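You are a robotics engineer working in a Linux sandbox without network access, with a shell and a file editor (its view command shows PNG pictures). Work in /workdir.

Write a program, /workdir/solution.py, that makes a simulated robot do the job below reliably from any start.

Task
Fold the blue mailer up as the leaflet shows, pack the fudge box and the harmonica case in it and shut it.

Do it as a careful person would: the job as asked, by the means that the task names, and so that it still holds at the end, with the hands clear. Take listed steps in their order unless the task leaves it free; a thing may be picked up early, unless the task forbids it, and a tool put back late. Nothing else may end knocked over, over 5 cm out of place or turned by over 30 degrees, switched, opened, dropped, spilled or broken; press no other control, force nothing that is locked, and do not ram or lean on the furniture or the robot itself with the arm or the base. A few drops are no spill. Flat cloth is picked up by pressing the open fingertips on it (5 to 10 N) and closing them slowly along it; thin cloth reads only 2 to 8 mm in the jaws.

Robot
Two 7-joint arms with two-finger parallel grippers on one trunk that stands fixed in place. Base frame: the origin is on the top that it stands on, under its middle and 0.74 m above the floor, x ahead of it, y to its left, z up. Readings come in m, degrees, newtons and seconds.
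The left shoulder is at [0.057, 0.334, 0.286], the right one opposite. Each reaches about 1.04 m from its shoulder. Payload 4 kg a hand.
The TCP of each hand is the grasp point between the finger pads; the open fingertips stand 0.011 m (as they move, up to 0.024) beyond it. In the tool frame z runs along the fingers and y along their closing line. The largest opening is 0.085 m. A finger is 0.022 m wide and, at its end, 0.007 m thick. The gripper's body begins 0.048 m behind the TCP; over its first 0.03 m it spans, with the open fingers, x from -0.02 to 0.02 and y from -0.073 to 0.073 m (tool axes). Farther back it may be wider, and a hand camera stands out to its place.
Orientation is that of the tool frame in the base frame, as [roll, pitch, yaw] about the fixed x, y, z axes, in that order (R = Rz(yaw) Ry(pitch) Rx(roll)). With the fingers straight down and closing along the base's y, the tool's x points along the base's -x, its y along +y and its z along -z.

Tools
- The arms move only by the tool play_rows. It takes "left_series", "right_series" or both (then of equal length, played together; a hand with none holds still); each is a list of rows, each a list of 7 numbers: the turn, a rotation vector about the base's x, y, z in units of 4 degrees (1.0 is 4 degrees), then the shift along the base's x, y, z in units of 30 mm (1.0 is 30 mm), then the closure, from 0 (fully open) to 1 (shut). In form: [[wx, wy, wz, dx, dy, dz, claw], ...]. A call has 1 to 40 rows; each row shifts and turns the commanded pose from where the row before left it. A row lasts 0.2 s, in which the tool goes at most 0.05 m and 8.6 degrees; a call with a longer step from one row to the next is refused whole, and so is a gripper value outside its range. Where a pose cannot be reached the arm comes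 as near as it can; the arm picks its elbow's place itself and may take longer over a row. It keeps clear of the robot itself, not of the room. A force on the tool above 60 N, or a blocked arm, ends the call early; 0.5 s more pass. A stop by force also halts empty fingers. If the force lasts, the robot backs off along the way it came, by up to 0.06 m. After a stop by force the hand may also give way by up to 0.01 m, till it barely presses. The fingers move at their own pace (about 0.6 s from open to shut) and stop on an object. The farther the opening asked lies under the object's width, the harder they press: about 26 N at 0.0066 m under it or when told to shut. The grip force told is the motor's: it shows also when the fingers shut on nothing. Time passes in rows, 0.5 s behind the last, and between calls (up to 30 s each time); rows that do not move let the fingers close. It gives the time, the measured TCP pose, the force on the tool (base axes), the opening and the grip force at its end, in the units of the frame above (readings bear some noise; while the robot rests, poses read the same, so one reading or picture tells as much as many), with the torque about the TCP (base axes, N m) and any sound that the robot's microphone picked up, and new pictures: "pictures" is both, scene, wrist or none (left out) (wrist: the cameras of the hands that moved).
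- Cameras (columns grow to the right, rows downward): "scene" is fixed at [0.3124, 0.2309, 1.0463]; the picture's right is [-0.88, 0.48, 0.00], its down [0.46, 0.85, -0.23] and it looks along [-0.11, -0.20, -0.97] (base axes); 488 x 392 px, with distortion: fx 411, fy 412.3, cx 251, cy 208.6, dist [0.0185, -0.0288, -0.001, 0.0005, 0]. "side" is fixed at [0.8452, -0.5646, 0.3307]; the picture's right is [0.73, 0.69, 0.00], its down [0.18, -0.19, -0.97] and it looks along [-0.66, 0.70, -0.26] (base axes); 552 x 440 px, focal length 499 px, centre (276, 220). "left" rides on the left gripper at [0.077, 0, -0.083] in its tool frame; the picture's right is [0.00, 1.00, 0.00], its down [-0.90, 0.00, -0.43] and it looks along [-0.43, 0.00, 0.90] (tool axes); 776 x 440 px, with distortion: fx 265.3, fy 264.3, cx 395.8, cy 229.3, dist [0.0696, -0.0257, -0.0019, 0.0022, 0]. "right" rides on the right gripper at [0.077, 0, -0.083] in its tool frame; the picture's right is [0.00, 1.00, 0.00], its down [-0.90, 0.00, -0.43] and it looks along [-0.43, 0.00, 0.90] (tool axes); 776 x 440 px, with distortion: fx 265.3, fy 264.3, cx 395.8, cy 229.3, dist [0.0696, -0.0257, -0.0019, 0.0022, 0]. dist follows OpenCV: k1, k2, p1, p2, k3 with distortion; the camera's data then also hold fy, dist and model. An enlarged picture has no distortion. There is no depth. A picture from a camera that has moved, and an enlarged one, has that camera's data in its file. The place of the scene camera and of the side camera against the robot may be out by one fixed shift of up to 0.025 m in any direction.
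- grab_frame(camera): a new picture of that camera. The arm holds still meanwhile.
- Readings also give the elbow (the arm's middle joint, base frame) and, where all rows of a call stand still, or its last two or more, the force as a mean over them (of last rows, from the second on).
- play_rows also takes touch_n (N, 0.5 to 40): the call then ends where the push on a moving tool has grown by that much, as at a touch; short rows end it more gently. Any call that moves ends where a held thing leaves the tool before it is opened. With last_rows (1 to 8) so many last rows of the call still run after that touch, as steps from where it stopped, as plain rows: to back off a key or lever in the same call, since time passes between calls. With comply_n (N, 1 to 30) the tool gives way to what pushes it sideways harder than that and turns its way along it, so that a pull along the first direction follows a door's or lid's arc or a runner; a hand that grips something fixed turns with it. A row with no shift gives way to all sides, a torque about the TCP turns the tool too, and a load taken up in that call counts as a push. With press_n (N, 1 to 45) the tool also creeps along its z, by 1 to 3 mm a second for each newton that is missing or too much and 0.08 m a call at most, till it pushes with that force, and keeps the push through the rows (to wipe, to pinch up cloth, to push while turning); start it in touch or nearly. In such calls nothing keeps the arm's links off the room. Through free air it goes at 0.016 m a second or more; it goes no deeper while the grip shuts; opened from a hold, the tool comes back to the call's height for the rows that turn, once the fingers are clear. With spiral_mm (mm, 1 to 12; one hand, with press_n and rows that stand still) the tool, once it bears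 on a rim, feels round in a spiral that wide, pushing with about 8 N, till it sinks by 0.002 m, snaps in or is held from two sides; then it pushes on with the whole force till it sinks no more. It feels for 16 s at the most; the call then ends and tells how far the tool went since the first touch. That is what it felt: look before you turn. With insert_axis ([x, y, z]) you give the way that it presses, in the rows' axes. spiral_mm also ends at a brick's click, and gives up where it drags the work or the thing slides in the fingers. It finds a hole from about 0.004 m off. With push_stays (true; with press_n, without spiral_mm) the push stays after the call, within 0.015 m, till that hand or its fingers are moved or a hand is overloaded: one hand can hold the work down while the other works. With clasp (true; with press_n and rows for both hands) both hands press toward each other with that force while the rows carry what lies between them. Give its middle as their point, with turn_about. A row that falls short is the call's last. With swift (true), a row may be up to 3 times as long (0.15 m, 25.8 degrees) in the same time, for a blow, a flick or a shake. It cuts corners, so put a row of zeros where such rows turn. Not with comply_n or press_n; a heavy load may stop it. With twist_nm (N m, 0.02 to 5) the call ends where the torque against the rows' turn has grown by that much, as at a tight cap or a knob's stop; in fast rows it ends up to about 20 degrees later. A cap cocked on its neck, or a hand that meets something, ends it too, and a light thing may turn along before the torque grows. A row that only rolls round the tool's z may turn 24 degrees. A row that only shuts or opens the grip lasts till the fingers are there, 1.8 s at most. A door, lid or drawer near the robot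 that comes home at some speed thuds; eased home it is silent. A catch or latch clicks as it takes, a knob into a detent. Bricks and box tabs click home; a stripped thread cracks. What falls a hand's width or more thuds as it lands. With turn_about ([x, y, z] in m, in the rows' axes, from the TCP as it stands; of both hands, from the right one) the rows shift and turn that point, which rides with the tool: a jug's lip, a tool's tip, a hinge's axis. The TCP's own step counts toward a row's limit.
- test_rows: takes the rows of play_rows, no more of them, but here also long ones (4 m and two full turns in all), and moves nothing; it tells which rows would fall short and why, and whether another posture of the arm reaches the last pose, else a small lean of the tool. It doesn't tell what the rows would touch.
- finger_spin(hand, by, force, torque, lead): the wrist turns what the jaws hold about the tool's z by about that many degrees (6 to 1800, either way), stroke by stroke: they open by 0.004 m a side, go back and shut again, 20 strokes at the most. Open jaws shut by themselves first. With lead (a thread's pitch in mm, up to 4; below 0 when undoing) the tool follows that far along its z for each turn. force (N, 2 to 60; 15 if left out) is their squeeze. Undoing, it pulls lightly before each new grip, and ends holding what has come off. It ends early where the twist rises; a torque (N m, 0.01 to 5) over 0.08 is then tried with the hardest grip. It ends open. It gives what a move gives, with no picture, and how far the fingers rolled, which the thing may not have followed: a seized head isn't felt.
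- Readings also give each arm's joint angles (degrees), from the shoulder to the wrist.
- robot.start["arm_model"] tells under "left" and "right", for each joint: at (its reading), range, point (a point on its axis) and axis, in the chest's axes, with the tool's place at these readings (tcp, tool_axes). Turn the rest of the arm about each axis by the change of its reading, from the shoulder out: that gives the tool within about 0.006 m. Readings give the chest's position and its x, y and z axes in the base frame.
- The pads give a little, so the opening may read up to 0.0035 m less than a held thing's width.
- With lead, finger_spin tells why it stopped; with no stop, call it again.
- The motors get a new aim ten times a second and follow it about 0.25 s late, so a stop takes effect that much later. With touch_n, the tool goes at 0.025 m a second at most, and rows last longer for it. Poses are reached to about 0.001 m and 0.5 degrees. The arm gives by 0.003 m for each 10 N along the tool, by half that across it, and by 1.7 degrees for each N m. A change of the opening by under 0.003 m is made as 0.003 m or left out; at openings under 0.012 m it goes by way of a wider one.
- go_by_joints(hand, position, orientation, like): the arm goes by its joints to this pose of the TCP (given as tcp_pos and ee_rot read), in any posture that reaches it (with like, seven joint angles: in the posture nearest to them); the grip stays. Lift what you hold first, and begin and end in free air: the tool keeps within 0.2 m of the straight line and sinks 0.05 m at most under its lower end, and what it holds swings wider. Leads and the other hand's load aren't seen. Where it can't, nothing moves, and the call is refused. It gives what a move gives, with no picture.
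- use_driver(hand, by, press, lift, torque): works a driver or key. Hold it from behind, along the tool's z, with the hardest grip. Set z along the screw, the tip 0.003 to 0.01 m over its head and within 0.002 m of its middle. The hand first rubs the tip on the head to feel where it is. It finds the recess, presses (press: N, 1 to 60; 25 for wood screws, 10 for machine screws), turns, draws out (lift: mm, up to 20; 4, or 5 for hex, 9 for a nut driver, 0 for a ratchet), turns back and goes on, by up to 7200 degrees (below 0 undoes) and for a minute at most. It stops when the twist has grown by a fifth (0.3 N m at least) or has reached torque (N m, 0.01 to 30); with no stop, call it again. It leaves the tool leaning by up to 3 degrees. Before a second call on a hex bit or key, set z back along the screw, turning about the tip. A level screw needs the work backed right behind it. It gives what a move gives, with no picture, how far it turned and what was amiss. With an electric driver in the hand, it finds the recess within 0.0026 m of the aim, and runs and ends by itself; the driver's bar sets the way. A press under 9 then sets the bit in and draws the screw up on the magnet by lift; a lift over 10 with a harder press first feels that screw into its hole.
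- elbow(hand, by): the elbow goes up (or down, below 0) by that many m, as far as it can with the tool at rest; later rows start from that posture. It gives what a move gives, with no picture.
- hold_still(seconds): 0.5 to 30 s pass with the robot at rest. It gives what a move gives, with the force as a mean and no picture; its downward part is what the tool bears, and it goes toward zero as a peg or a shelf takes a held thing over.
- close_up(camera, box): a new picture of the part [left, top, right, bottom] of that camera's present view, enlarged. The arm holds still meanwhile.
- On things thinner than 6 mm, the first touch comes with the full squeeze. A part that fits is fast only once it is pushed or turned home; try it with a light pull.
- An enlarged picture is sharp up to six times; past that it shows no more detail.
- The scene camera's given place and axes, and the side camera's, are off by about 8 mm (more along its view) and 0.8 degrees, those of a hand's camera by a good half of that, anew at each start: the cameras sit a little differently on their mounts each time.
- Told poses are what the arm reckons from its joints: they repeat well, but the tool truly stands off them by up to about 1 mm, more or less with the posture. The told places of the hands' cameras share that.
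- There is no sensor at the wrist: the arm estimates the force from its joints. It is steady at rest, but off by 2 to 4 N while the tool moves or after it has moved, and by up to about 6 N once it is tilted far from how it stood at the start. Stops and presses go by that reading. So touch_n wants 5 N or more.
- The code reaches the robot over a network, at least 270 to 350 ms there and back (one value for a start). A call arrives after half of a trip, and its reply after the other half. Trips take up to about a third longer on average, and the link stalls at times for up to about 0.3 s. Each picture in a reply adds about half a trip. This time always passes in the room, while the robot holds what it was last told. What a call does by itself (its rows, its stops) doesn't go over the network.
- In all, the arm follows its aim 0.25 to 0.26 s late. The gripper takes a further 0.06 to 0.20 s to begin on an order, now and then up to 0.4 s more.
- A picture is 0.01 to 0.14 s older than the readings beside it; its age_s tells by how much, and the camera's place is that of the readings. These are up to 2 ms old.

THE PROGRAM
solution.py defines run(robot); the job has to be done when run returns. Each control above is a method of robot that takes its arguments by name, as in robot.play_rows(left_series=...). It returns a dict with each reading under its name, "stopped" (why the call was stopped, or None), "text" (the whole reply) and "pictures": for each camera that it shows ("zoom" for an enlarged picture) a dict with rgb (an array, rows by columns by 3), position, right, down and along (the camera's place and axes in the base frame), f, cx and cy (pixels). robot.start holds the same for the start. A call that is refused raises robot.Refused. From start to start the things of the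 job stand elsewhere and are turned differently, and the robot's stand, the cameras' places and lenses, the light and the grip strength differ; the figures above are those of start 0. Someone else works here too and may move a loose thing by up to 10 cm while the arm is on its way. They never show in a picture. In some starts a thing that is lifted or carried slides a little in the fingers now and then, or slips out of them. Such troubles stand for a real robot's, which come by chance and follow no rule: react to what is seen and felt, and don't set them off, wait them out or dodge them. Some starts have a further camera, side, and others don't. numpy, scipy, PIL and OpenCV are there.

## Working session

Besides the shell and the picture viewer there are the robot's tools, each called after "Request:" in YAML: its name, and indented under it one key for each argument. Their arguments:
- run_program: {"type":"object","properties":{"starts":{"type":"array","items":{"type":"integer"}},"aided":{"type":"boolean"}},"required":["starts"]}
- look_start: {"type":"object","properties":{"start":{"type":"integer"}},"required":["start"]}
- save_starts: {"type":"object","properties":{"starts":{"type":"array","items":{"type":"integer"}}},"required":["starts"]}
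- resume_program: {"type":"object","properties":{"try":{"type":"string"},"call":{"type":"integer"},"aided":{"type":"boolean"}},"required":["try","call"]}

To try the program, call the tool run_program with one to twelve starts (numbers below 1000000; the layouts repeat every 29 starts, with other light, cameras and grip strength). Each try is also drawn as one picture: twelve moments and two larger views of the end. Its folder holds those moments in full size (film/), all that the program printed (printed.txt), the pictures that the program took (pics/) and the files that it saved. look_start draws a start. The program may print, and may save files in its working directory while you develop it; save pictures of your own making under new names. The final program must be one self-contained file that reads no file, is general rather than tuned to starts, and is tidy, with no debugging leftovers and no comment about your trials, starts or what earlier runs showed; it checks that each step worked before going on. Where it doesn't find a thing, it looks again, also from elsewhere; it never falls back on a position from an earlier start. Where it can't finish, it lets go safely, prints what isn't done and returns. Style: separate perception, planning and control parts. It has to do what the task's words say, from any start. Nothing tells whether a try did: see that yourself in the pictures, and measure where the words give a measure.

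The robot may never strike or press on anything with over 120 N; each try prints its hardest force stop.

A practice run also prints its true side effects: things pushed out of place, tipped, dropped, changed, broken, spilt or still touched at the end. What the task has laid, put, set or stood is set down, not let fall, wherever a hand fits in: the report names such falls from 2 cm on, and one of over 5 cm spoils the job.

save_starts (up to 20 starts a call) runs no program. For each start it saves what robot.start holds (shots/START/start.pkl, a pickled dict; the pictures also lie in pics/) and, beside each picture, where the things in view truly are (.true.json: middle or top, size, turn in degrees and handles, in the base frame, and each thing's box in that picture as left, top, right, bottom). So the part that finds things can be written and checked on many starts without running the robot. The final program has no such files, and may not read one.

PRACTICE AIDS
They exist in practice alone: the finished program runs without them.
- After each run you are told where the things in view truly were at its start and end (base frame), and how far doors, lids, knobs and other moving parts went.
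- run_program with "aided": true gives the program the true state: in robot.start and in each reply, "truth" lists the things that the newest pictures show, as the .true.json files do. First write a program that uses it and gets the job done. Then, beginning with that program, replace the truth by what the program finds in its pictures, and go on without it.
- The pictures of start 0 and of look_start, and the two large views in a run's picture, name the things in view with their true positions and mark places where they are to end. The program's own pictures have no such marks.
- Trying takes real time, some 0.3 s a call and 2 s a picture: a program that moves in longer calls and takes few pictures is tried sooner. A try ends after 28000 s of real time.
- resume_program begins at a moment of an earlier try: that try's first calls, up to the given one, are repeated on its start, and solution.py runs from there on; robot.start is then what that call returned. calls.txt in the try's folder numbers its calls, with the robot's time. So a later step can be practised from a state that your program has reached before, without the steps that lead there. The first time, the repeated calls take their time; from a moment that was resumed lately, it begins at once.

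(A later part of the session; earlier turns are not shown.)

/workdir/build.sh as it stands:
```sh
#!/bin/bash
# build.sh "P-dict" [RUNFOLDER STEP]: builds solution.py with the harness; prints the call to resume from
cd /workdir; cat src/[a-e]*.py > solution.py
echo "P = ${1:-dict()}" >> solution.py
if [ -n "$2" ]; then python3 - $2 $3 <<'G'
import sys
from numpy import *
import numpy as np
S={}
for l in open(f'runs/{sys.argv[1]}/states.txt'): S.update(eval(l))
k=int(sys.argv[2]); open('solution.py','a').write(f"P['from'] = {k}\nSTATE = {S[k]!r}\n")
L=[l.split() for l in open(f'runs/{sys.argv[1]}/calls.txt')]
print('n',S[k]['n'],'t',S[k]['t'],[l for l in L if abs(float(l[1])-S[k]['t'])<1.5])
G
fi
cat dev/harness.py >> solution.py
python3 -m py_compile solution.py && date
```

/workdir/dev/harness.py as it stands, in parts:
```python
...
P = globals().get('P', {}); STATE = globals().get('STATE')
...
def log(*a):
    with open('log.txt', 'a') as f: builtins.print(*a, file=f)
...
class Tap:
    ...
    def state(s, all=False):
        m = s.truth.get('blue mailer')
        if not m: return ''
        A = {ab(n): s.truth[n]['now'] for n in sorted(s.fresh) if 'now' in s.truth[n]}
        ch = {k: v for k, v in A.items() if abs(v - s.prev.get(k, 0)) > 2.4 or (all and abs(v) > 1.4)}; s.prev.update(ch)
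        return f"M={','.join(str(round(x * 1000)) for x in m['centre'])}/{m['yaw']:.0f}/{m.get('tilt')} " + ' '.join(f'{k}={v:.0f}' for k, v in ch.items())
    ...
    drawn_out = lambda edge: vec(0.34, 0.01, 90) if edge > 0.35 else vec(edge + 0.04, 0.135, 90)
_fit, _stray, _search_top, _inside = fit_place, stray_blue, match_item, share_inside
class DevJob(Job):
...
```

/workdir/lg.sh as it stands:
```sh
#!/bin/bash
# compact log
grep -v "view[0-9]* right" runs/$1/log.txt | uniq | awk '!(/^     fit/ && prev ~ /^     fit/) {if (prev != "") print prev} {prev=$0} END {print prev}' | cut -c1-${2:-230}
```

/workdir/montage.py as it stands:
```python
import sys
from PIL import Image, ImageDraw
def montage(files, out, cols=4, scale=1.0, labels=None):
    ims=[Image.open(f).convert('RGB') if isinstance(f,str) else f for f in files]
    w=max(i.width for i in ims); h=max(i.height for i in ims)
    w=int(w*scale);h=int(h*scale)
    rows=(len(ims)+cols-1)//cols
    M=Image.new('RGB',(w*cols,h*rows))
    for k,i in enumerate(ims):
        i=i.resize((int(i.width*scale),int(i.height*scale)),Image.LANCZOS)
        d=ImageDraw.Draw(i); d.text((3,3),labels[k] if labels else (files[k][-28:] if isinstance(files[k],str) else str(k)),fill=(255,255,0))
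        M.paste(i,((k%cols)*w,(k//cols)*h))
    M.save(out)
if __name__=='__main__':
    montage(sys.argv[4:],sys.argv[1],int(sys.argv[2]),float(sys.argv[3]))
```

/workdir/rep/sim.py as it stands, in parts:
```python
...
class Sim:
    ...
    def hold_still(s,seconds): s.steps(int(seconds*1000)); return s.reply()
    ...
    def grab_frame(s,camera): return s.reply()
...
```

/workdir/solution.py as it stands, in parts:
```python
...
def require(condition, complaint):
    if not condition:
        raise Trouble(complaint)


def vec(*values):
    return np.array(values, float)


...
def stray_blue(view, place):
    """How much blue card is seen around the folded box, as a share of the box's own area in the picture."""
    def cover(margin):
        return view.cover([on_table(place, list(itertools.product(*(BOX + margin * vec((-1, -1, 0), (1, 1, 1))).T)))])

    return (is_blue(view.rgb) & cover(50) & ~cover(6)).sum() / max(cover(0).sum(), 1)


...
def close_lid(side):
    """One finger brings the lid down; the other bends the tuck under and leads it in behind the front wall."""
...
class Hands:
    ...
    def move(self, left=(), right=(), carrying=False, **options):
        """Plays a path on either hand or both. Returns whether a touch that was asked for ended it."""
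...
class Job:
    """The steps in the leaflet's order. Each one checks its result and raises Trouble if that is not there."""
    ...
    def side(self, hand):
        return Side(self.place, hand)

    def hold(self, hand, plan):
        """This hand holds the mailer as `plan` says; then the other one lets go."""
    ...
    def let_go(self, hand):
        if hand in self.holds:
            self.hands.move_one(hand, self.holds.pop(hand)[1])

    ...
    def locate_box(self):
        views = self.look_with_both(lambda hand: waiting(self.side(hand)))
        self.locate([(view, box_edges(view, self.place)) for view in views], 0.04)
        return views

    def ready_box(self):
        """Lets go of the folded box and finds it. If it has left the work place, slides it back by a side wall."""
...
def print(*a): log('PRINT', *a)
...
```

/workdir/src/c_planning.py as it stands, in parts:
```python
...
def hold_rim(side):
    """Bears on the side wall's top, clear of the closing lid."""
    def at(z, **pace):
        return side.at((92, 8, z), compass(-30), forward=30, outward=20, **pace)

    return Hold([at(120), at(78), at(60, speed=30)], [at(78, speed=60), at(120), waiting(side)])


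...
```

View /workdir/runs/069_start21/film.png

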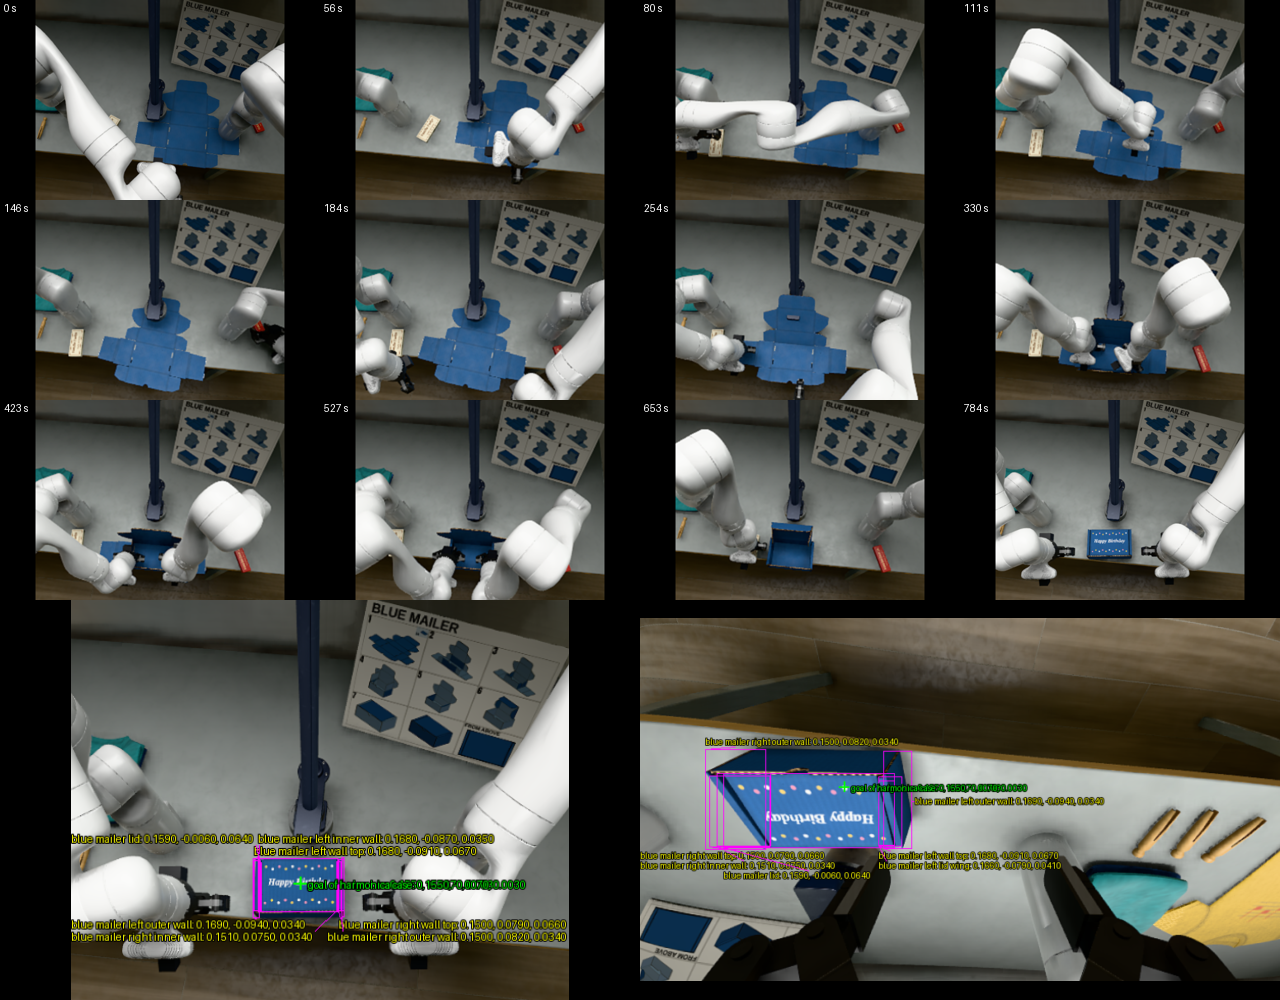

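```bash
cd /workdir && grep -h "^== \|M=" runs/069_start21/log.txt | awk '/^==/{print; next} {match($0,/M=[^ ]*/); m=substr($0,RSTART,RLENGTH); if (m!=p) print "   ", $1,$2,$3,$4,$5, m; p=m}' | cut -c1-120 | head -90; grep "harmo v" runs/069_start21/log.txt runs/069_start50/log.txt | cut -c1-140
```

```text
== 0 laying the blank ready #0 t=0
    #4 view1 left M=109,151,2/88/0  M=109,151,2/88/0
    #29 t=101 R l[-3,2,-2]w85.2 r[0,3,0]w85.2 M=163,75,2/86/0
    #35 t=119 R l[-1,2,-2]w85.2 r[0,4,0]w85.2 M=208,7,2/83/0
== 1 lifting the front wall #68 t=192
    #70 t=210 L l[0,1,-2]w0.0 r[-2,-2,29]w85.5 M=208,8,2/84/0
== 2 creasing the back wall #72 t=212
    #74 t=221 R l[-2,2,1]w2.7 r[1,1,0]w85.2 M=211,6,2/83/2
    #75 t=222 LR l[-2,2,-1]w2.7 r[1,4,0]w0.0 M=260,11,1/90/1
    #76 t=225 R l[-1,1,0]w2.7 r[0,0,30]w0.0 M=259,11,1/90/1
    #78 t=236 L l[0,4,2]w3.3 r[0,0,32]w0.0 M=237,12,46/90/54
    #79 t=240 R l[0,1,1]w2.7 r[0,1,0]w0.0 M=235,10,45/90/53
    #80 t=246 L l[-1,4,3]w2.7 r[0,1,1]w0.0 M=204,11,2/90/0
== 3 standing the back wall up #84 t=256
    #87 t=282 L l[-1,1,-1]w0.0 r[-2,3,36]w0.0 M=205,11,2/90/0
== 4 standing the front wall up #89 t=285
    #93 t=308 L l[0,0,-2]w0.0 r[-4,1,32]w63.3 M=204,11,2/90/0
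== 5 turning in the left ears #95 t=311
    #102 t=351 L l[-1,2,-1]w0.0 r[0,-1,31]w63.6 M=206,8,2/90/0
== 6 turning in the right ears #104 t=353
    #116 view32 right M=205,8,2/90/0  M=205,8,2/90/0
== 7 rolling in the left side wall #116 t=406
    #118 t=423 R l[0,2,30]w63.9 r[1,2,24]w2.7 M=206,8,1/90/0
    #120 t=427 L l[-2,2,0]w85.2 r[0,2,28]w3.3 M=206,8,2/90/0
    #124 t=447 L l[0,2,-2]w2.7 r[0,-1,28]w3.3 M=206,6,2/90/0
    #128 t=469 L l[1,-4,13]w16.5 r[0,0,29]w2.7 M=206,6,1/90/0
    #130 t=474 L l[1,3,28]w13.2 r[0,0,28]w2.7 M=206,7,1/90/0
    #131 t=476 L l[2,6,23]w9.6 r[0,0,29]w3.3 M=206,6,1/90/0
== 8 rolling in the right side wall #131 t=476
    #132 t=480 R l[2,5,21]w9.6 r[0,3,1]w30.3 M=207,6,2/91/1
    #136 t=500 R l[0,3,22]w9.6 r[0,1,1]w3.3 M=206,6,2/91/0
    #140 t=522 R l[0,1,20]w9.3 r[-2,7,18]w15.3 M=206,5,2/90/0
== 9 turning in the left lid wing #143 t=530
    #144 t=533 L l[0,1,-3]w30.3 r[-2,1,21]w9.6 M=205,7,3/90/1
    #145 t=537 R l[0,1,-3]w30.3 r[-2,2,0]w30.3 M=203,5,2/90/0
    #151 t=559 L l[-2,1,-2]w0.0 r[-2,0,15]w9.6 M=202,4,2/91/0
    #153 view37 left M=203,5,2/90/0  M=203,5,2/90/0
== 10 turning in the right lid wing #154 t=565
    #156 t=574 R l[0,2,13]w9.6 r[-2,3,0]w85.2 M=203,4,2/90/0
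    #158 t=588 R l[0,4,12]w9.6 r[-4,3,1]w0.0 M=202,5,2/90/0
    #160 view38 right M=202,4,2/90/0  M=202,4,2/90/0
== 11 creasing the tuck #161 t=595
== 12 packing the fudge box #164 t=615
    #189 t=662 R l[-1,1,0]w85.2 r[0,1,0]w50.7 M=201,4,3/90/1
    #190 t=667 R l[-1,1,0]w85.2 r[-2,1,1]w82.8 M=195,3,2/89/0
== 13 packing the harmonica case #193 t=672
== 14 shutting the lid #222 t=731
    #229 t=764 R l[0,3,5]w0.0 r[0,3,0]w85.2 M=205,-1,2/96/0
== 15 pushing the box back from the table's edge #234 t=773
    #235 t=781 LR l[-1,1,-1]w85.2 r[0,2,0]w85.2 M=159,-6,2/96/0
== end #238 t=783 M=159,-6,2/96/0 LBE=90 LFE=90 LIW=93 LLW=100 LOW=90 LWT=86 RBE=90 RFE=90 RIW=88 RLW=100 ROW=90 RWT=91 
runs/069_start21/log.txt:     harmo v3:0.27 (14.9,447.7,24.0) err(10.9,2.7,1.0)
runs/069_start21/log.txt:     harmo v14:0.30 (2.6,443.4,22.0) err(-1.4,-1.6,-1.0)
runs/069_start21/log.txt:     harmo v15:0.31 (3.5,443.8,23.0) err(-0.5,-1.2,0.0)
runs/069_start21/log.txt:     harmo v47:0.41 (190.7,384.3,20.0) err(11.7,4.3,0.0)
runs/069_start21/log.txt:     harmo v48:0.42 (190.7,384.3,20.0) err(11.7,4.3,0.0)
runs/069_start21/log.txt:     harmo v49:0.40 (185.2,173.3,-2.0) err(1.2,-1.7,-1.0)
runs/069_start50/log.txt:     harmo v3:0.24 (19.7,453.1,14.0) err(15.7,8.1,-9.0)
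runs/069_start50/log.txt:     harmo v7:0.27 (10.4,448.5,20.0) err(6.4,3.5,-3.0)
runs/069_start50/log.txt:     harmo v16:0.28 (0.3,444.2,22.0) err(-3.7,-0.8,-1.0)
runs/069_start50/log.txt:     harmo v17:0.28 (2.5,444.2,23.0) err(-1.5,-0.8,0.0)
runs/069_start50/log.txt:     harmo v49:0.37 (183.0,384.5,46.0) err(1.0,1.5,0.0)
runs/069_start50/log.txt:     harmo v50:0.41 (197.3,177.9,-2.0) err(1.3,0.9,-1.0)
```

```bash
cd /workdir && for d in runs/069_* runs/065_* runs/061_*; do echo -n "$(basename $d): "; awk '/^== /{s=$2} /M=/{match($0,/M=[^ ]*/); m=substr($0,RSTART+2,RLENGTH-2); L[s]=m} END{for(k=8;k<=14;k++) printf "%s  ", L[k]; print ""}' $d/log.txt | sed 's/,[123]\//\//g; s/\/[01] / /g'; done; ./lg.sh 069_start21 170 | sed -n '/== 14/,/== 15/p'; ./lg.sh 069_start50 170 | sed -n '/== 14/,/== 15/p'
```

```text
069_start13: 274,8/89  273,10/89  273,6/89    267,7/89  267,7/89  268,7/89  
069_start16: 274,7/89  267,8/89  266,6/88    261,5/88  261,5/88  262,5/88  
069_start18: 275,10/89  271,10/90  272,7/89    264,10/89  264,10/89  270,8/93  
069_start19: 274,6/89  272,7/89  273,5/89    272,5/89  272,5/89  276,2/91  
069_start2: 271,7/88  269,9/88  268,8/87    263,8/87  263,8/87  263,7/87  
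069_start21: 206,5/90  203,5/90  202,4/90    195,3/89  195,3/89  205,-1/96  
069_start3: 270,6/89  269,6/89  268,3/88    262,4/88  262,4/88  265,2/90  
069_start50: 202,10/90  200,13/90  199,9/89    194,9/89  194,9/89  199,7/91  
069_start6: 273,7/89  268,7/89  268,6/89    263,7/89  263,7/89  266,5/91  
069_start8: 272,8/89  268,9/90  267,7/89    263,7/89  263,7/89  265,5/91  
065_start101: 274,8/89  272,10/90  272,6/90    265,8/89  265,8/89  266,7/90  
065_start111: 275,7/88  273,8/88  273,7/87    267,6/87  267,6/87  269,5/88  
065_start113: 275,6/89  271,8/88  272,5/87    268,6/87  268,6/87  270,5/88  
065_start114: 275,9/88  271,10/89  271,8/88    267,9/88  267,9/88  270,7/90  
065_start115: 278,8/88  273,8/90  272,7/89    266,7/89  266,7/89  270,6/91  
065_start66: 274,10/89  271,12/90  271,7/90    264,8/91  264,8/91  265,7/91  
065_start68: 274,8/88  272,7/88  271,7/87    264,7/87  264,7/87  267,6/88  
065_start69: 277,7/89  274,8/89  274,8/88    272,7/88  272,7/88  273,6/89  
065_start90: 273,6/89  271,8/89  272,5/88    267,5/88  267,5/88  269,3/89  
065_start92: 272,6/89  269,6/89  269,4/88    266,4/89  266,4/89  270,3/91  
061_start101:               
061_start102: 269,9/89  266,10/89  265,8/88    260,9/88  260,9/88  261,8/89  
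061_start104: 271,7/89  270,8/88  269,5/88    264,6/88  264,6/88  265,5/89  
061_start107: 268,7/89  267,9/88  267,4/88    262,5/88  262,5/88  263,4/89  
061_start110: 270,6/90  268,6/91  267,4/90    261,5/90  261,5/90  265,3/93  
061_start87: 270,8/89  268,10/90  268,4/90    262,5/90  262,5/90  263,4/90  
061_start88: 271,7/89  268,9/90  268,6/90    260,7/91  260,7/91  260,6/91  
061_start90:               
061_start92:               
061_start94: 269,8/90  267,9/90  267,6/90    261,9/90  261,9/90  262,8/90  
061_start96: 271,8/90  267,8/90  266,7/89    260,7/90  260,7/90  263,6/92  
061_start99: 271,7/89  268,9/90  268,5/90    261,8/90  261,8/90  262,7/91  
== 14 shutting the lid #222 t=731
  #224 view51 left M=195,3,2/89/0 
     fit (194.3,3.1,88.6) share 0.94 err(-0.7,0.1,-0.4)
  #226 t=740 L l[0,3,16]w0.0 r[-2,2,-2]w82.8 M=195,3,2/89/0 
  #229 t=764 R l[0,3,5]w0.0 r[0,3,0]w85.2 M=205,-1,2/96/0 lid=91 TF=88
  #230 t=769 L l[-1,1,-1]w85.2 r[0,3,0]w85.2 M=205,-1,2/96/0 
  #233 view53 left M=205,-1,2/96/0 
     fit (205.6,-0.6,95.9) share 0.93 err(0.6,0.4,-0.1)
     stray 0.000
== 15 pushing the box back from the table's edge #234 t=773
== 14 shutting the lid #218 t=754
  #220 view52 left M=194,9,2/89/0 
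     fit (195.0,8.7,88.4) share 0.93 err(1.0,-0.3,-0.6)
  #222 t=763 L l[0,4,23]w0.0 r[-2,-2,1]w85.1 M=194,9,2/89/0 
  #225 t=787 R l[1,5,18]w0.0 r[0,-1,1]w84.0 M=199,7,2/91/0 lid=92 TF=88
  #226 t=790 L l[1,4,1]w85.1 r[0,-1,0]w84.0 M=199,7,2/91/0 
  #229 view54 left M=199,7,2/91/0 
     fit (199.5,7.3,91.2) share 0.93 err(0.5,0.3,0.2)
     stray 0.000
== 15 pushing the box back from the table's edge #230 t=795
```

```bash
cd /workdir && for d in runs/069_* runs/065_*; do echo -n "$(basename $d): "; sed -n '/== 14/,/== 15/p' $d/log.txt | grep " t=.* [LR] l\[" | head -2 | awk '{printf "%s %s %s | ", $4,$5,$6}'; echo; done | sed 's/w[0-9.]*//g'; ls runs/069_start21/film; cat see.sh mk.sh real.sh 2>/dev/null | head -30; ls dev
```

```text
069_start13: l[0,0,21] r[-2,0,1] M=267,7,2/89/0 | l[1,2,18] r[0,0,0] M=268,7,2/89/0 | 
069_start16: l[0,1,16] r[-2,0,-2] M=261,5,2/88/0 | l[0,2,14] r[0,0,-2] M=262,5,2/88/0 | 
069_start18: l[-4,0,17] r[2,-1,0] M=264,10,2/89/0 | l[-2,0,12] r[1,0,-1] M=270,8,2/93/0 | 
069_start19: l[0,2,16] r[-1,-1,0] M=272,5,2/89/0 | l[1,2,10] r[-1,0,2] M=276,2,2/91/0 | 
069_start2: l[-1,3,18] r[1,1,1] M=263,8,2/87/0 | l[0,5,16] r[-1,1,1] M=263,7,2/87/0 | 
069_start21: l[0,3,16] r[-2,2,-2] M=195,3,2/89/0 | l[0,3,5] r[0,3,0] M=205,-1,2/96/0 | 
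069_start3: l[-1,-1,20] r[0,-1,0] M=263,4,2/88/0 | l[0,0,15] r[1,0,0] M=265,2,2/90/0 | 
069_start50: l[0,4,23] r[-2,-2,1] M=194,9,2/89/0 | l[1,5,18] r[0,-1,1] M=199,7,2/91/0 | 
069_start6: l[-1,-1,14] r[0,0,2] M=263,7,2/89/0 | l[1,0,11] r[2,0,0] M=266,5,2/91/0 | 
069_start8: l[0,0,15] r[1,-3,0] M=263,7,2/89/0 | l[0,1,11] r[0,1,-2] M=265,5,2/91/0 | 
065_start101: l[-2,1,17] r[1,-1,1] M=265,8,2/89/0 | l[-1,2,15] r[2,1,1] M=266,7,2/90/0 | 
065_start111: l[-2,-1,16] r[-2,1,0] M=267,6,2/87/0 | l[-1,0,12] r[-1,2,1] M=269,5,2/88/0 | 
065_start113: l[-2,0,17] r[-1,0,1] M=268,6,2/87/0 | l[-1,1,15] r[0,0,1] M=270,5,2/88/0 | 
065_start114: l[-1,2,17] r[0,1,-1] M=267,9,2/88/0 | l[0,3,14] r[0,1,0] M=270,7,2/90/0 | 
065_start115: l[-2,0,14] r[0,-1,-2] M=266,7,2/89/0 | l[0,1,11] r[0,0,-1] M=270,6,2/91/0 | 
065_start66: l[0,4,20] r[1,0,0] M=264,8,2/91/0 | l[1,6,18] r[0,2,1] M=265,7,2/91/0 | 
065_start68: l[0,3,16] r[-4,-1,-1] M=264,7,2/87/0 | l[0,3,10] r[-3,1,-1] M=267,6,2/88/0 | 
065_start69: l[-3,-1,21] r[-1,1,1] M=272,7,2/88/0 | l[-2,0,18] r[-1,2,0] M=273,6,2/89/0 | 
065_start90: l[0,3,19] r[-1,0,0] M=267,5,2/88/0 | l[1,4,14] r[-2,-2,0] M=269,3,2/89/0 | 
065_start92: l[2,2,13] r[-1,1,0] M=266,4,2/89/0 | l[2,2,10] r[-1,1,-1] M=270,3,2/91/0 | 
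00_0s.png
01_56s.png
02_80s.png
03_111s.png
04_146s.png
05_184s.png
06_254s.png
07_330s.png
08_423s.png
09_527s.png
10_653s.png
11_784s.png
#!/bin/bash
cd /workdir; ./last.sh ${3:-200}; d=$(ls -d runs/* | tail -1); (cd $d; python3 /workdir/montage.py /workdir/v/a.png ${1:-5} ${2:-0.45} z*.png)
#!/bin/bash
cd /workdir; cat "$@" > solution.py; python3 -m py_compile solution.py && date
#!/bin/bash
# real.sh stepsfile fn1,fn2 : builds solution.py
cd /workdir; cat src/[a-e]*.py > solution.py
if [ -n "$3" ]; then python3 - $3 $4 >> solution.py <<'G'
import sys
t=[float(l.split()[1]) for l in open(f'runs/{sys.argv[1]}/calls.txt') if l.split()[0]==sys.argv[2]][0]
A={}
for l in open(f'runs/{sys.argv[1]}/aims.txt'): A.update({k:v for k,v in eval(l).items() if k<t+0.06})
print('AIMS=',A[max(A)])
G
fi
cat dev/devlib.py $1 >> solution.py
cat >> solution.py <<F


def run(robot):
    b=Dev(robot); b.heard(robot.grab_frame(camera='scene')); b.show('start')
    try:
        for f in "$2".split(','): globals()[f](b); log('== done',f,'calls',b.n)
    except Trouble as e: log('TROUBLE',e)
F
python3 -m py_compile solution.py && date
boxres.py
cal.py
cal2.py
cal3.py
col.py
devlib.py
e1.py
e10.py
e11.py
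e2.py
e3.py
e4.py
e5.py
e6.py
e7.py
e8.py
e9.py
ears.py
harness.py
l21.py
lib0.py
m2.py
margins.py
mkseat.sh
plan.py
plan2.py
pt.py
reg.py
retry.py
retry2.py
retry3.py
rollA.py
s1.py
s2.py
s2_v1.py
seat.py
t1.py
t2.py
tmp.py
tops.py
vis0.py
vw.py
x.py
x1.py
x2.py
```

```bash
cd /workdir && cat exp.sh && python3 - <<'E'
p='dev/harness.py'; s=open(p).read()
s=s.replace("_fit, _stray,","if P.get('goal'): work_place = lambda edge: vec(*P['goal'])\nif P.get('patch'): exec(P['patch'])\n_fit, _stray,",1)
open(p,'w').write(s)
E
cat > dev/x_shut.py <<'E'
def shut(s):
    s.ready_box(); s.hold("left", hold_rim); path = close_lid(s.side("right"))
    cuts = [0, 3, 5, 7, 9, 10, 15, 17, 19, 21, 23, 25, len(path)]
    for a, b in zip(cuts, cuts[1:]):
        s.hands.move(right=path[a:b]); s.robot.grab_frame(camera='scene'); log('   ', a, b, s.tap.state())
    s.let_go("left"); s.robot.hold_still(seconds=3)
    require(max(stray_blue(view, s.place) for view in s.locate_box()) < 0.03, "the lid has not stayed shut")
DevJob.shut = shut
E
./build.sh "dict(tries=1,live=1,moves=1,to=14)" 069_start21 14; cat dev/x_shut.py >> solution.py
```

```text
#!/bin/bash
# exp.sh FILE: builds solution.py with the harness and FILE's run()
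cd /workdir; ./build.sh "${2:-dict()}" $3 $4; cat $1 >> solution.py; python3 -m py_compile solution.py
n 222 t 730.7 [['222', '730.7', 's', 'play_rows']]
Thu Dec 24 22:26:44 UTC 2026
```

Request:
resume_program:
  try: "069_start21"
  call: 222
  aided: true

```text
start 21: the program ran to its end; ended at 785 s after 33 calls; force stops 0; side effects: none; picture: runs/070_start21/film.png
truly, at the start (base frame, m): blue mailer middle [0.109, 0.151, 0.002], turned 88.0 degrees; fudge box middle [0.102, -0.195, 0.011], turned 158.0 degrees; blue mailer inside top [0.105, 0.151, 0.003], turned 88.0 degrees; harmonica case middle [0.004, 0.445, 0.011], turned -157.0 degrees; blue mailer left front ear middle [0.191, 0.039, 0.002], turned to -0.0 degrees (shut 90.0, open 0.0); blue mailer front wall middle [0.195, 0.148, 0.002], turned to 0.0 degrees (shut 90.0, open 0.0); blue mailer left outer wall middle [0.105, 0.03, 0.002], turned to -0.0 degrees (shut 90.0, open 0.0); blue mailer right front ear middle [0.197, 0.257, 0.002], turned to -0.0 degrees (shut 90.0, open 0.0); blue mailer left wall top middle [0.104, -0.006, 0.002], turned to 0.0 degrees (shut 90.0, open 0.0); blue mailer left inner wall middle [0.103, -0.041, 0.002], turned to 0.0 degrees (shut 90.0, open 0.0); blue mailer right inner wall middle [0.114, 0.343, 0.002], turned to 0.0 degrees (shut 90.0, open 0.0); blue mailer right wall top middle [0.113, 0.307, 0.002], turned to 0.0 degrees (shut 90.0, open 0.0); blue mailer right outer wall middle [0.112, 0.272, 0.002], turned to -0.0 degrees (shut 90.0, open 0.0)
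truly, at the end (base frame, m): blue mailer middle [0.201, 0.0, 0.002], turned 94.0 degrees; fudge box middle [0.204, 0.003, 0.014], turned -87.0 degrees; blue mailer inside top [0.197, 0.0, 0.003], turned 94.0 degrees; harmonica case middle [0.2, 0.002, 0.035], turned 93.0 degrees; blue mailer left wall top middle [0.206, -0.085, 0.067], turned to 86.6 degrees (shut 90.0, open 0.0); blue mailer right wall top middle [0.196, 0.085, 0.066], turned to 91.3 degrees (shut 90.0, open 0.0); blue mailer left front ear middle [0.237, -0.083, 0.033], turned to 89.5 degrees (shut 90.0, open 0.0); blue mailer left outer wall middle [0.207, -0.088, 0.034], turned to 89.6 degrees (shut 90.0, open 0.0); blue mailer right front ear middle [0.226, 0.087, 0.033], turned to 89.5 degrees (shut 90.0, open 0.0); blue mailer left lid wing middle [0.204, -0.073, 0.041], turned to 99.8 degrees (shut 90.0, open 0.0); blue mailer left inner wall middle [0.206, -0.081, 0.035], turned to 92.8 degrees (shut 90.0, open 0.0); blue mailer right outer wall middle [0.196, 0.088, 0.034], turned to 89.6 degrees (shut 90.0, open 0.0); blue mailer right lid wing middle [0.195, 0.073, 0.041], turned to 99.7 degrees (shut 90.0, open 0.0); blue mailer right inner wall middle [0.196, 0.081, 0.034], turned to 88.0 degrees (shut 90.0, open 0.0); blue mailer left back ear middle [0.177, -0.087, 0.032], turned to 89.5 degrees (shut 90.0, open 0.0); blue mailer lid middle [0.201, 0.0, 0.064], turned to 91.3 degrees (shut 90.0, open 0.0)
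truly, parts that move: blue mailer left front ear turns from 90 (shut) to 0 (open) degrees: -0 at the start, -18.8 to 119.7 on the way, 89.5 at the end; blue mailer front wall turns from 90 (shut) to 0 (open) degrees: 0 at the start, -7 to 143.9 on the way, 89.2 at the end; blue mailer left outer wall turns from 90 (shut) to 0 (open) degrees: -0 at the start, -0.1 to 90.5 on the way, 89.6 at the end; blue mailer right front ear turns from 90 (shut) to 0 (open) degrees: -0 at the start, -18.8 to 133.8 on the way, 89.5 at the end; blue mailer left wall top turns from 90 (shut) to 0 (open) degrees: 0 at the start, -0.5 to 90.2 on the way, 86.6 at the end; blue mailer left inner wall turns from 90 (shut) to 0 (open) degrees: 0 at the start, 0 to 139 on the way, 92.8 at the end; blue mailer right inner wall turns from 90 (shut) to 0 (open) degrees: 0 at the start, 0 to 138.9 on the way, 88 at the end; blue mailer right wall top turns from 90 (shut) to 0 (open) degrees: 0 at the start, 0 to 94.3 on the way, 91.3 at the end
```

```bash
cd /workdir; grep -v "^    [0-9]" runs/070_start21/log.txt | cut -c1-150 | head -5;  grep -A1 " R l\[" runs/070_start21/log.txt | grep -v "^--" | paste - - | sed 's/  */ /g' | cut -c1-170
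```

```text
== 14 shutting the lid #222 t=731
  #224 view1 left M=195,3,2/89/0 
  #225 view2 right M=195,3,2/89/0 
     fit (194.4,3.2,88.7) share 0.94 err(-0.6,0.2,-0.3)
  #226 t=739 L l[-1,2,16]w0.0 r[-1,0,-2]w82.8 M=195,3,2/89/0 
 #233 t=751 R l[-1,3,15]w0.0 r[-1,4,2]w83.1 M=195,3,2/89/0 lid=50	 7 9 M=195,3,2/89/0 
 #235 t=753 R l[0,2,13]w0.0 r[0,3,1]w55.5 M=197,3,2/91/0 lid=47	 9 10 M=197,3,2/91/0 
 #237 t=757 R l[-2,2,13]w0.0 r[3,1,5]w48.9 M=193,2,2/89/0 lid=50 TF=114	 10 15 M=193,2,2/89/0 
 #239 t=759 R l[-2,2,13]w0.0 r[1,1,6]w45.3 M=193,2,2/89/0 lid=59	 15 17 M=193,2,2/89/0 
 #241 t=761 R l[-2,2,12]w0.0 r[-2,1,6]w43.5 M=193,2,2/89/0 lid=66	 17 19 M=193,2,2/89/0 
 #243 t=764 R l[-1,2,10]w0.0 r[-4,2,1]w75.6 M=200,0,2/93/0 lid=75 TF=101	 19 21 M=200,0,2/93/0 
 #245 t=770 R l[-1,3,10]w0.0 r[-2,2,4]w75.6 M=201,0,2/94/0 lid=91 TF=88	 21 23 M=201,0,2/94/0 
 #247 t=772 R l[-1,3,10]w0.0 r[0,3,0]w75.3 M=201,0,2/94/0 	 23 25 M=201,0,2/94/0 
```

```bash
cd /workdir && sed -i 's/return Hold(\[at(120), at(78), at(60, speed=30)\]/return Hold([at(120), at(78), at(56, speed=30)]/' src/c_planning.py && ./build.sh "dict(tries=1,live=1,moves=1,to=14)" 069_start21 14; cat dev/x_shut.py >> solution.py
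```

```text
n 222 t 730.7 [['222', '730.7', 's', 'play_rows']]
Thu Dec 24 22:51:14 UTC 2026
```

Request:
resume_program:
  try: "069_start21"
  call: 222
  aided: true

```text
start 21: the program ran to its end; ended at 786 s after 33 calls; force stops 0; side effects: none; picture: runs/071_start21/film.png
truly, at the start (base frame, m): blue mailer middle [0.109, 0.151, 0.002], turned 88.0 degrees; fudge box middle [0.102, -0.195, 0.011], turned 158.0 degrees; blue mailer inside top [0.105, 0.151, 0.003], turned 88.0 degrees; harmonica case middle [0.004, 0.445, 0.011], turned -157.0 degrees; blue mailer left front ear middle [0.191, 0.039, 0.002], turned to -0.0 degrees (shut 90.0, open 0.0); blue mailer front wall middle [0.195, 0.148, 0.002], turned to 0.0 degrees (shut 90.0, open 0.0); blue mailer left outer wall middle [0.105, 0.03, 0.002], turned to -0.0 degrees (shut 90.0, open 0.0); blue mailer right front ear middle [0.197, 0.257, 0.002], turned to -0.0 degrees (shut 90.0, open 0.0); blue mailer left wall top middle [0.104, -0.006, 0.002], turned to 0.0 degrees (shut 90.0, open 0.0); blue mailer left inner wall middle [0.103, -0.041, 0.002], turned to 0.0 degrees (shut 90.0, open 0.0); blue mailer right inner wall middle [0.114, 0.343, 0.002], turned to 0.0 degrees (shut 90.0, open 0.0); blue mailer right wall top middle [0.113, 0.307, 0.002], turned to 0.0 degrees (shut 90.0, open 0.0); blue mailer right outer wall middle [0.112, 0.272, 0.002], turned to -0.0 degrees (shut 90.0, open 0.0)
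truly, at the end (base frame, m): fudge box middle [0.198, 0.005, 0.014], turned -91.0 degrees; harmonica case middle [0.194, 0.004, 0.035], turned 89.0 degrees; blue mailer left wall top middle [0.194, -0.083, 0.067], turned to 86.8 degrees (shut 90.0, open 0.0); blue mailer right wall top middle [0.196, 0.087, 0.066], turned to 91.4 degrees (shut 90.0, open 0.0); blue mailer left outer wall middle [0.194, -0.086, 0.034], turned to 89.6 degrees (shut 90.0, open 0.0); blue mailer left lid wing middle [0.192, -0.071, 0.041], turned to 99.9 degrees (shut 90.0, open 0.0); blue mailer left inner wall middle [0.194, -0.079, 0.035], turned to 92.6 degrees (shut 90.0, open 0.0); blue mailer right outer wall middle [0.196, 0.091, 0.034], turned to 89.6 degrees (shut 90.0, open 0.0); blue mailer right lid wing middle [0.195, 0.075, 0.041], turned to 99.8 degrees (shut 90.0, open 0.0); blue mailer right inner wall middle [0.196, 0.084, 0.034], turned to 88.0 degrees (shut 90.0, open 0.0); blue mailer lid middle [0.195, 0.002, 0.064], turned to 91.3 degrees (shut 90.0, open 0.0); blue mailer front wall middle [0.249, 0.001, 0.034], turned to 89.3 degrees (shut 90.0, open 0.0); blue mailer tuck flap middle [0.246, 0.001, 0.033], turned to 88.3 degrees (shut 90.0, open 0.0); blue mailer back wall middle [0.141, 0.003, 0.034], turned to 91.1 degrees (shut 90.0, open 0.0); peg middle [0.126, -0.49, 0.008], turned 178.0 degrees; peg middle [0.131, -0.55, 0.008], turned -175.0 degrees
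truly, parts that move: blue mailer left front ear turns from 90 (shut) to 0 (open) degrees: -0 at the start, -0 to -0 on the way, -0 at the end; blue mailer front wall turns from 90 (shut) to 0 (open) degrees: 0 at the start, 0 to 89.6 on the way, 89.3 at the end; blue mailer left outer wall turns from 90 (shut) to 0 (open) degrees: -0 at the start, -0 to 89.6 on the way, 89.6 at the end; blue mailer right front ear turns from 90 (shut) to 0 (open) degrees: -0 at the start, -0 to -0 on the way, -0 at the end; blue mailer left wall top turns from 90 (shut) to 0 (open) degrees: 0 at the start, 0 to 86.9 on the way, 86.8 at the end; blue mailer left inner wall turns from 90 (shut) to 0 (open) degrees: 0 at the start, 0 to 92.6 on the way, 92.6 at the end; blue mailer right inner wall turns from 90 (shut) to 0 (open) degrees: 0 at the start, 0 to 88 on the way, 88 at the end; blue mailer right wall top turns from 90 (shut) to 0 (open) degrees: 0 at the start, 0 to 91.5 on the way, 91.4 at the end
```

```bash
cd /workdir; grep " L l\[\|PRINT\|stray" runs/071_start21/log.txt | cut -c1-150 | head -5;  grep -A1 " R l\[" runs/071_start21/log.txt | grep -v "^--" | paste - - | sed 's/  */ /g' | cut -c1-170
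```

```text
  #226 t=740 L l[0,3,25]w0.0 r[-2,0,-2]w82.8 M=195,3,2/89/0 
  #251 t=780 L l[-2,0,-1]w84.9 r[-2,4,2]w84.9 M=195,2,2/89/0 
     stray 0.000
     stray 0.000
 #233 t=751 R l[0,6,25]w0.0 r[-1,3,3]w83.1 M=195,3,2/89/0 lid=50	 7 9 M=195,3,2/89/0 
 #235 t=754 R l[0,6,24]w0.0 r[1,2,2]w55.5 M=195,3,2/89/0 	 9 10 M=195,3,2/89/0 
 #237 t=757 R l[0,6,24]w0.0 r[5,1,6]w48.3 M=194,3,2/89/0 TF=115	 10 15 M=194,3,2/89/0 
 #239 t=759 R l[0,6,24]w0.0 r[1,0,8]w45.9 M=194,3,2/89/0 lid=59	 15 17 M=194,3,2/89/0 
 #241 t=762 R l[0,6,24]w0.0 r[-1,1,7]w44.4 M=194,3,2/89/0 lid=66	 17 19 M=194,3,2/89/0 
 #243 t=764 R l[0,6,24]w0.0 r[-2,1,2]w75.6 M=195,3,2/89/0 lid=77 TF=100	 19 21 M=195,3,2/89/0 
 #245 t=770 R l[0,6,23]w0.0 r[-1,2,4]w75.9 M=195,2,2/89/0 lid=91 TF=88	 21 23 M=195,2,2/89/0 
 #247 t=772 R l[0,6,24]w0.0 r[1,3,0]w75.6 M=195,2,2/89/0 	 23 25 M=195,2,2/89/0 
```

```bash
cd /workdir && cat > dev/x_slide.py <<'E'
def shut(s):
    for goal in ((0.2, 0.08, 100), (0.2025, 0.01, 90), (0.2, -0.07, 72), (0.2025, 0.01, 90)):
        globals()['work_place'] = lambda edge: vec(*goal)
        log('GOAL', goal); s.ready_box()
    Job.shut(s)
DevJob.shut = shut
E
./build.sh "dict(tries=1,live=1,moves=1,to=14)" 069_start21 14; cat dev/x_slide.py >> solution.py
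```

```text
n 222 t 730.7 [['222', '730.7', 's', 'play_rows']]
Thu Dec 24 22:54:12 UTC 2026
```

Request:
resume_program:
  try: "069_start21"
  call: 222
  aided: true

```text
start 21: the program ran to its end; ended at 846 s after 48 calls; force stops 0; side effects: none; picture: runs/072_start21/film.png
truly, at the start (base frame, m): blue mailer middle [0.109, 0.151, 0.002], turned 88.0 degrees; fudge box middle [0.102, -0.195, 0.011], turned 158.0 degrees; blue mailer inside top [0.105, 0.151, 0.003], turned 88.0 degrees; harmonica case middle [0.004, 0.445, 0.011], turned -157.0 degrees; blue mailer left front ear middle [0.191, 0.039, 0.002], turned to -0.0 degrees (shut 90.0, open 0.0); blue mailer front wall middle [0.195, 0.148, 0.002], turned to 0.0 degrees (shut 90.0, open 0.0); blue mailer left outer wall middle [0.105, 0.03, 0.002], turned to -0.0 degrees (shut 90.0, open 0.0); blue mailer right front ear middle [0.197, 0.257, 0.002], turned to -0.0 degrees (shut 90.0, open 0.0); blue mailer left wall top middle [0.104, -0.006, 0.002], turned to 0.0 degrees (shut 90.0, open 0.0); blue mailer left inner wall middle [0.103, -0.041, 0.002], turned to 0.0 degrees (shut 90.0, open 0.0); blue mailer right inner wall middle [0.114, 0.343, 0.002], turned to 0.0 degrees (shut 90.0, open 0.0); blue mailer right wall top middle [0.113, 0.307, 0.002], turned to 0.0 degrees (shut 90.0, open 0.0); blue mailer right outer wall middle [0.112, 0.272, 0.002], turned to -0.0 degrees (shut 90.0, open 0.0)
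truly, at the end (base frame, m): fudge box middle [0.207, 0.01, 0.014], turned -90.0 degrees; harmonica case middle [0.203, 0.008, 0.035], turned 90.0 degrees; blue mailer left wall top middle [0.205, -0.078, 0.067], turned to 85.1 degrees (shut 90.0, open 0.0); blue mailer right wall top middle [0.203, 0.092, 0.067], turned to 86.7 degrees (shut 90.0, open 0.0); blue mailer left outer wall middle [0.205, -0.081, 0.034], turned to 89.6 degrees (shut 90.0, open 0.0); blue mailer left inner wall middle [0.205, -0.074, 0.035], turned to 94.3 degrees (shut 90.0, open 0.0); blue mailer left lid wing middle [0.203, -0.066, 0.041], turned to 99.7 degrees (shut 90.0, open 0.0); blue mailer right outer wall middle [0.203, 0.096, 0.034], turned to 89.6 degrees (shut 90.0, open 0.0); blue mailer right inner wall middle [0.203, 0.089, 0.035], turned to 92.7 degrees (shut 90.0, open 0.0); blue mailer right lid wing middle [0.202, 0.08, 0.041], turned to 99.6 degrees (shut 90.0, open 0.0); blue mailer lid middle [0.204, 0.007, 0.064], turned to 91.4 degrees (shut 90.0, open 0.0); blue mailer front wall middle [0.258, 0.008, 0.034], turned to 89.2 degrees (shut 90.0, open 0.0); blue mailer tuck flap middle [0.255, 0.008, 0.033], turned to 88.2 degrees (shut 90.0, open 0.0); blue mailer back wall middle [0.151, 0.007, 0.034], turned to 91.1 degrees (shut 90.0, open 0.0); peg middle [0.126, -0.49, 0.008], turned 178.0 degrees
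truly, parts that move: blue mailer left front ear turns from 90 (shut) to 0 (open) degrees: -0 at the start, -0 to -0 on the way, -0 at the end; blue mailer front wall turns from 90 (shut) to 0 (open) degrees: 0 at the start, 0 to 89.7 on the way, 89.2 at the end; blue mailer left outer wall turns from 90 (shut) to 0 (open) degrees: -0 at the start, -0 to 90.2 on the way, 89.6 at the end; blue mailer right front ear turns from 90 (shut) to 0 (open) degrees: -0 at the start, -0 to -0 on the way, -0 at the end; blue mailer left wall top turns from 90 (shut) to 0 (open) degrees: 0 at the start, 0 to 86.9 on the way, 85.1 at the end; blue mailer left inner wall turns from 90 (shut) to 0 (open) degrees: 0 at the start, 0 to 94.3 on the way, 94.3 at the end; blue mailer right inner wall turns from 90 (shut) to 0 (open) degrees: 0 at the start, 0 to 92.7 on the way, 92.7 at the end; blue mailer right wall top turns from 90 (shut) to 0 (open) degrees: 0 at the start, 0 to 91.5 on the way, 86.7 at the end
```

```bash
cd /workdir; grep -v "view" runs/072_start21/log.txt | cut -c1-170
```

```text
== 14 shutting the lid #222 t=731
GOAL (0.2, 0.08, 100)
     fit (194.4,3.3,88.6) share 0.94 err(-0.6,0.3,-0.4)
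  #226 t=742 L l[-1,2,14]w9.6 r[-2,1,-2]w82.8 M=194,5,2/89/0 RIW=89
   #227 MOVED blue mailer [0.194, 0.005, 0.002]/89 -> [0.2, 0.081, 0.002]/100/0
   #227 MOVED fudge box [0.197, 0.008, 0.014]/-92 -> [0.202, 0.085, 0.014]/-81/0
   #227 MOVED harmonica case [0.193, 0.007, 0.035]/89 -> [0.198, 0.083, 0.035]/100/0
  #227 t=745 L l[-1,0,4]w9.6 r[-2,2,-2]w82.8 M=200,81,2/100/0 
  #228 t=750 L l[-2,1,-2]w85.2 r[-1,2,-2]w82.8 M=200,81,2/100/0 
     fit (199.2,81.2,99.9) share 0.94 err(-0.8,0.2,-0.1)
GOAL (0.2025, 0.01, 90)
     fit (199.2,81.3,99.9) share 0.94 err(-0.8,0.3,-0.1)
  #235 t=759 L l[-1,2,15]w9.6 r[-2,2,0]w82.8 M=199,83,2/100/0 
   #236 MOVED blue mailer [0.199, 0.083, 0.002]/100 -> [0.202, 0.012, 0.002]/90/0
   #236 MOVED fudge box [0.202, 0.086, 0.014]/-81 -> [0.205, 0.015, 0.014]/-91/0
   #236 MOVED harmonica case [0.198, 0.084, 0.035]/100 -> [0.201, 0.013, 0.035]/90/0
  #236 t=763 L l[-1,4,3]w9.6 r[-2,2,0]w82.8 M=202,12,2/90/0 
  #237 t=767 L l[-1,1,-1]w85.2 r[-2,2,0]w82.8 M=202,12,2/90/0 RWT=88
     fit (202.1,12.0,90.0) share 0.94 err(0.1,0.0,0.0)
GOAL (0.2, -0.07, 72)
     fit (202.1,11.9,90.0) share 0.94 err(0.1,-0.1,0.0)
  #244 t=777 L l[0,2,9]w9.6 r[0,2,-1]w82.8 M=203,14,2/90/0 RIW=92
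   #245 MOVED blue mailer [0.203, 0.014, 0.002]/90 -> [0.2, -0.068, 0.002]/72/0
   #245 MOVED fudge box [0.206, 0.017, 0.014]/-91 -> [0.204, -0.067, 0.014]/-109/0
   #245 MOVED harmonica case [0.202, 0.015, 0.035]/90 -> [0.2, -0.067, 0.035]/72/0
  #245 t=781 L l[-1,1,-1]w9.6 r[0,2,-1]w82.8 M=200,-68,2/72/0 
  #246 t=786 L l[-1,1,-1]w85.2 r[0,2,-1]w82.8 M=201,-68,2/72/0 
     fit (200.3,-68.7,71.6) share 0.93 err(-0.7,-0.7,-0.4)
GOAL (0.2025, 0.01, 90)
     fit (200.3,-68.6,71.6) share 0.93 err(-0.7,-0.6,-0.4)
  #253 t=796 R l[-1,0,-2]w85.2 r[-2,4,16]w9.6 M=200,-70,2/72/0 LIW=94
   #254 MOVED blue mailer [0.2, -0.07, 0.002]/72 -> [0.203, 0.008, 0.002]/90/0
   #254 MOVED fudge box [0.204, -0.068, 0.014]/-109 -> [0.206, 0.011, 0.014]/-91/0
   #254 MOVED harmonica case [0.2, -0.069, 0.035]/72 -> [0.202, 0.009, 0.035]/90/0
  #254 t=799 R l[-1,0,-2]w85.2 r[-2,0,5]w9.6 M=203,8,2/90/0 
  #255 t=803 R l[-1,0,-2]w85.2 r[-1,2,-1]w85.2 M=203,8,2/90/0 
     fit (202.8,8.1,89.7) share 0.94 err(-0.2,0.1,-0.3)
     fit (202.8,8.1,89.6) share 0.94 err(-0.2,0.1,-0.4)
  #262 t=812 L l[0,2,28]w0.0 r[-2,2,-1]w85.2 M=203,8,2/90/0 
  #265 t=836 R l[-1,4,25]w0.0 r[-2,3,1]w85.2 M=204,7,2/90/0 LWT=85 lid=91 TF=88
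  #266 t=840 L l[-2,1,0]w84.9 r[-1,3,1]w85.2 M=204,7,2/90/0 
     fit (204.1,7.0,90.2) share 0.94 err(0.1,0.0,0.2)
     stray 0.000
     stray 0.000
== end #270 t=844 M=204,7,2/90/0 BW=91 FW=89 LIW=94 LLW=100 LOW=90 LWT=85 lid=91 RIW=93 RLW=100 ROW=90 RWT=87 TF=88 {'fudge box': [0.207, 0.01, 0.014], 'harmonica case': 
```

```bash
cd /workdir && cat src/[a-e]*.py > solution.py && python3 -m py_compile solution.py && awk '{ if (length($0) > 140) print FILENAME": "FNR": "length($0) }' solution.py; python3 -m pyflakes solution.py 2>&1 | head; python3 - <<'E'
import ast,re
s=open('/workdir/solution.py').read(); t=ast.parse(s)
names=[n.name for n in ast.walk(t) if isinstance(n,(ast.FunctionDef,ast.ClassDef))]
names+=[x.id for n in t.body if isinstance(n,ast.Assign) for tg in n.targets for x in ast.walk(tg) if isinstance(x,ast.Name)]
print([n for n in set(names) if len(re.findall(r'\b'+n+r'\b',s))<2])
print(len(s.splitlines()), 'lines')
E
grep -n -i "start\b\|trial\|run \|tried\|debug\|todo" solution.py | grep "#\|\"\"\"" 
```

```text
solution.py: 399: 147
solution.py: 589: 147
solution.py: 716: 145
solution.py: 741: 141
solution.py: 813: 145
solution.py: 822: 144
solution.py: 897: 141
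solution.py: 1141: 156
python3.13: No module named pyflakes
[]
1485 lines
282:    """Points along straight edges (start, end, outward direction; mm), with each edge's two directions."""
```

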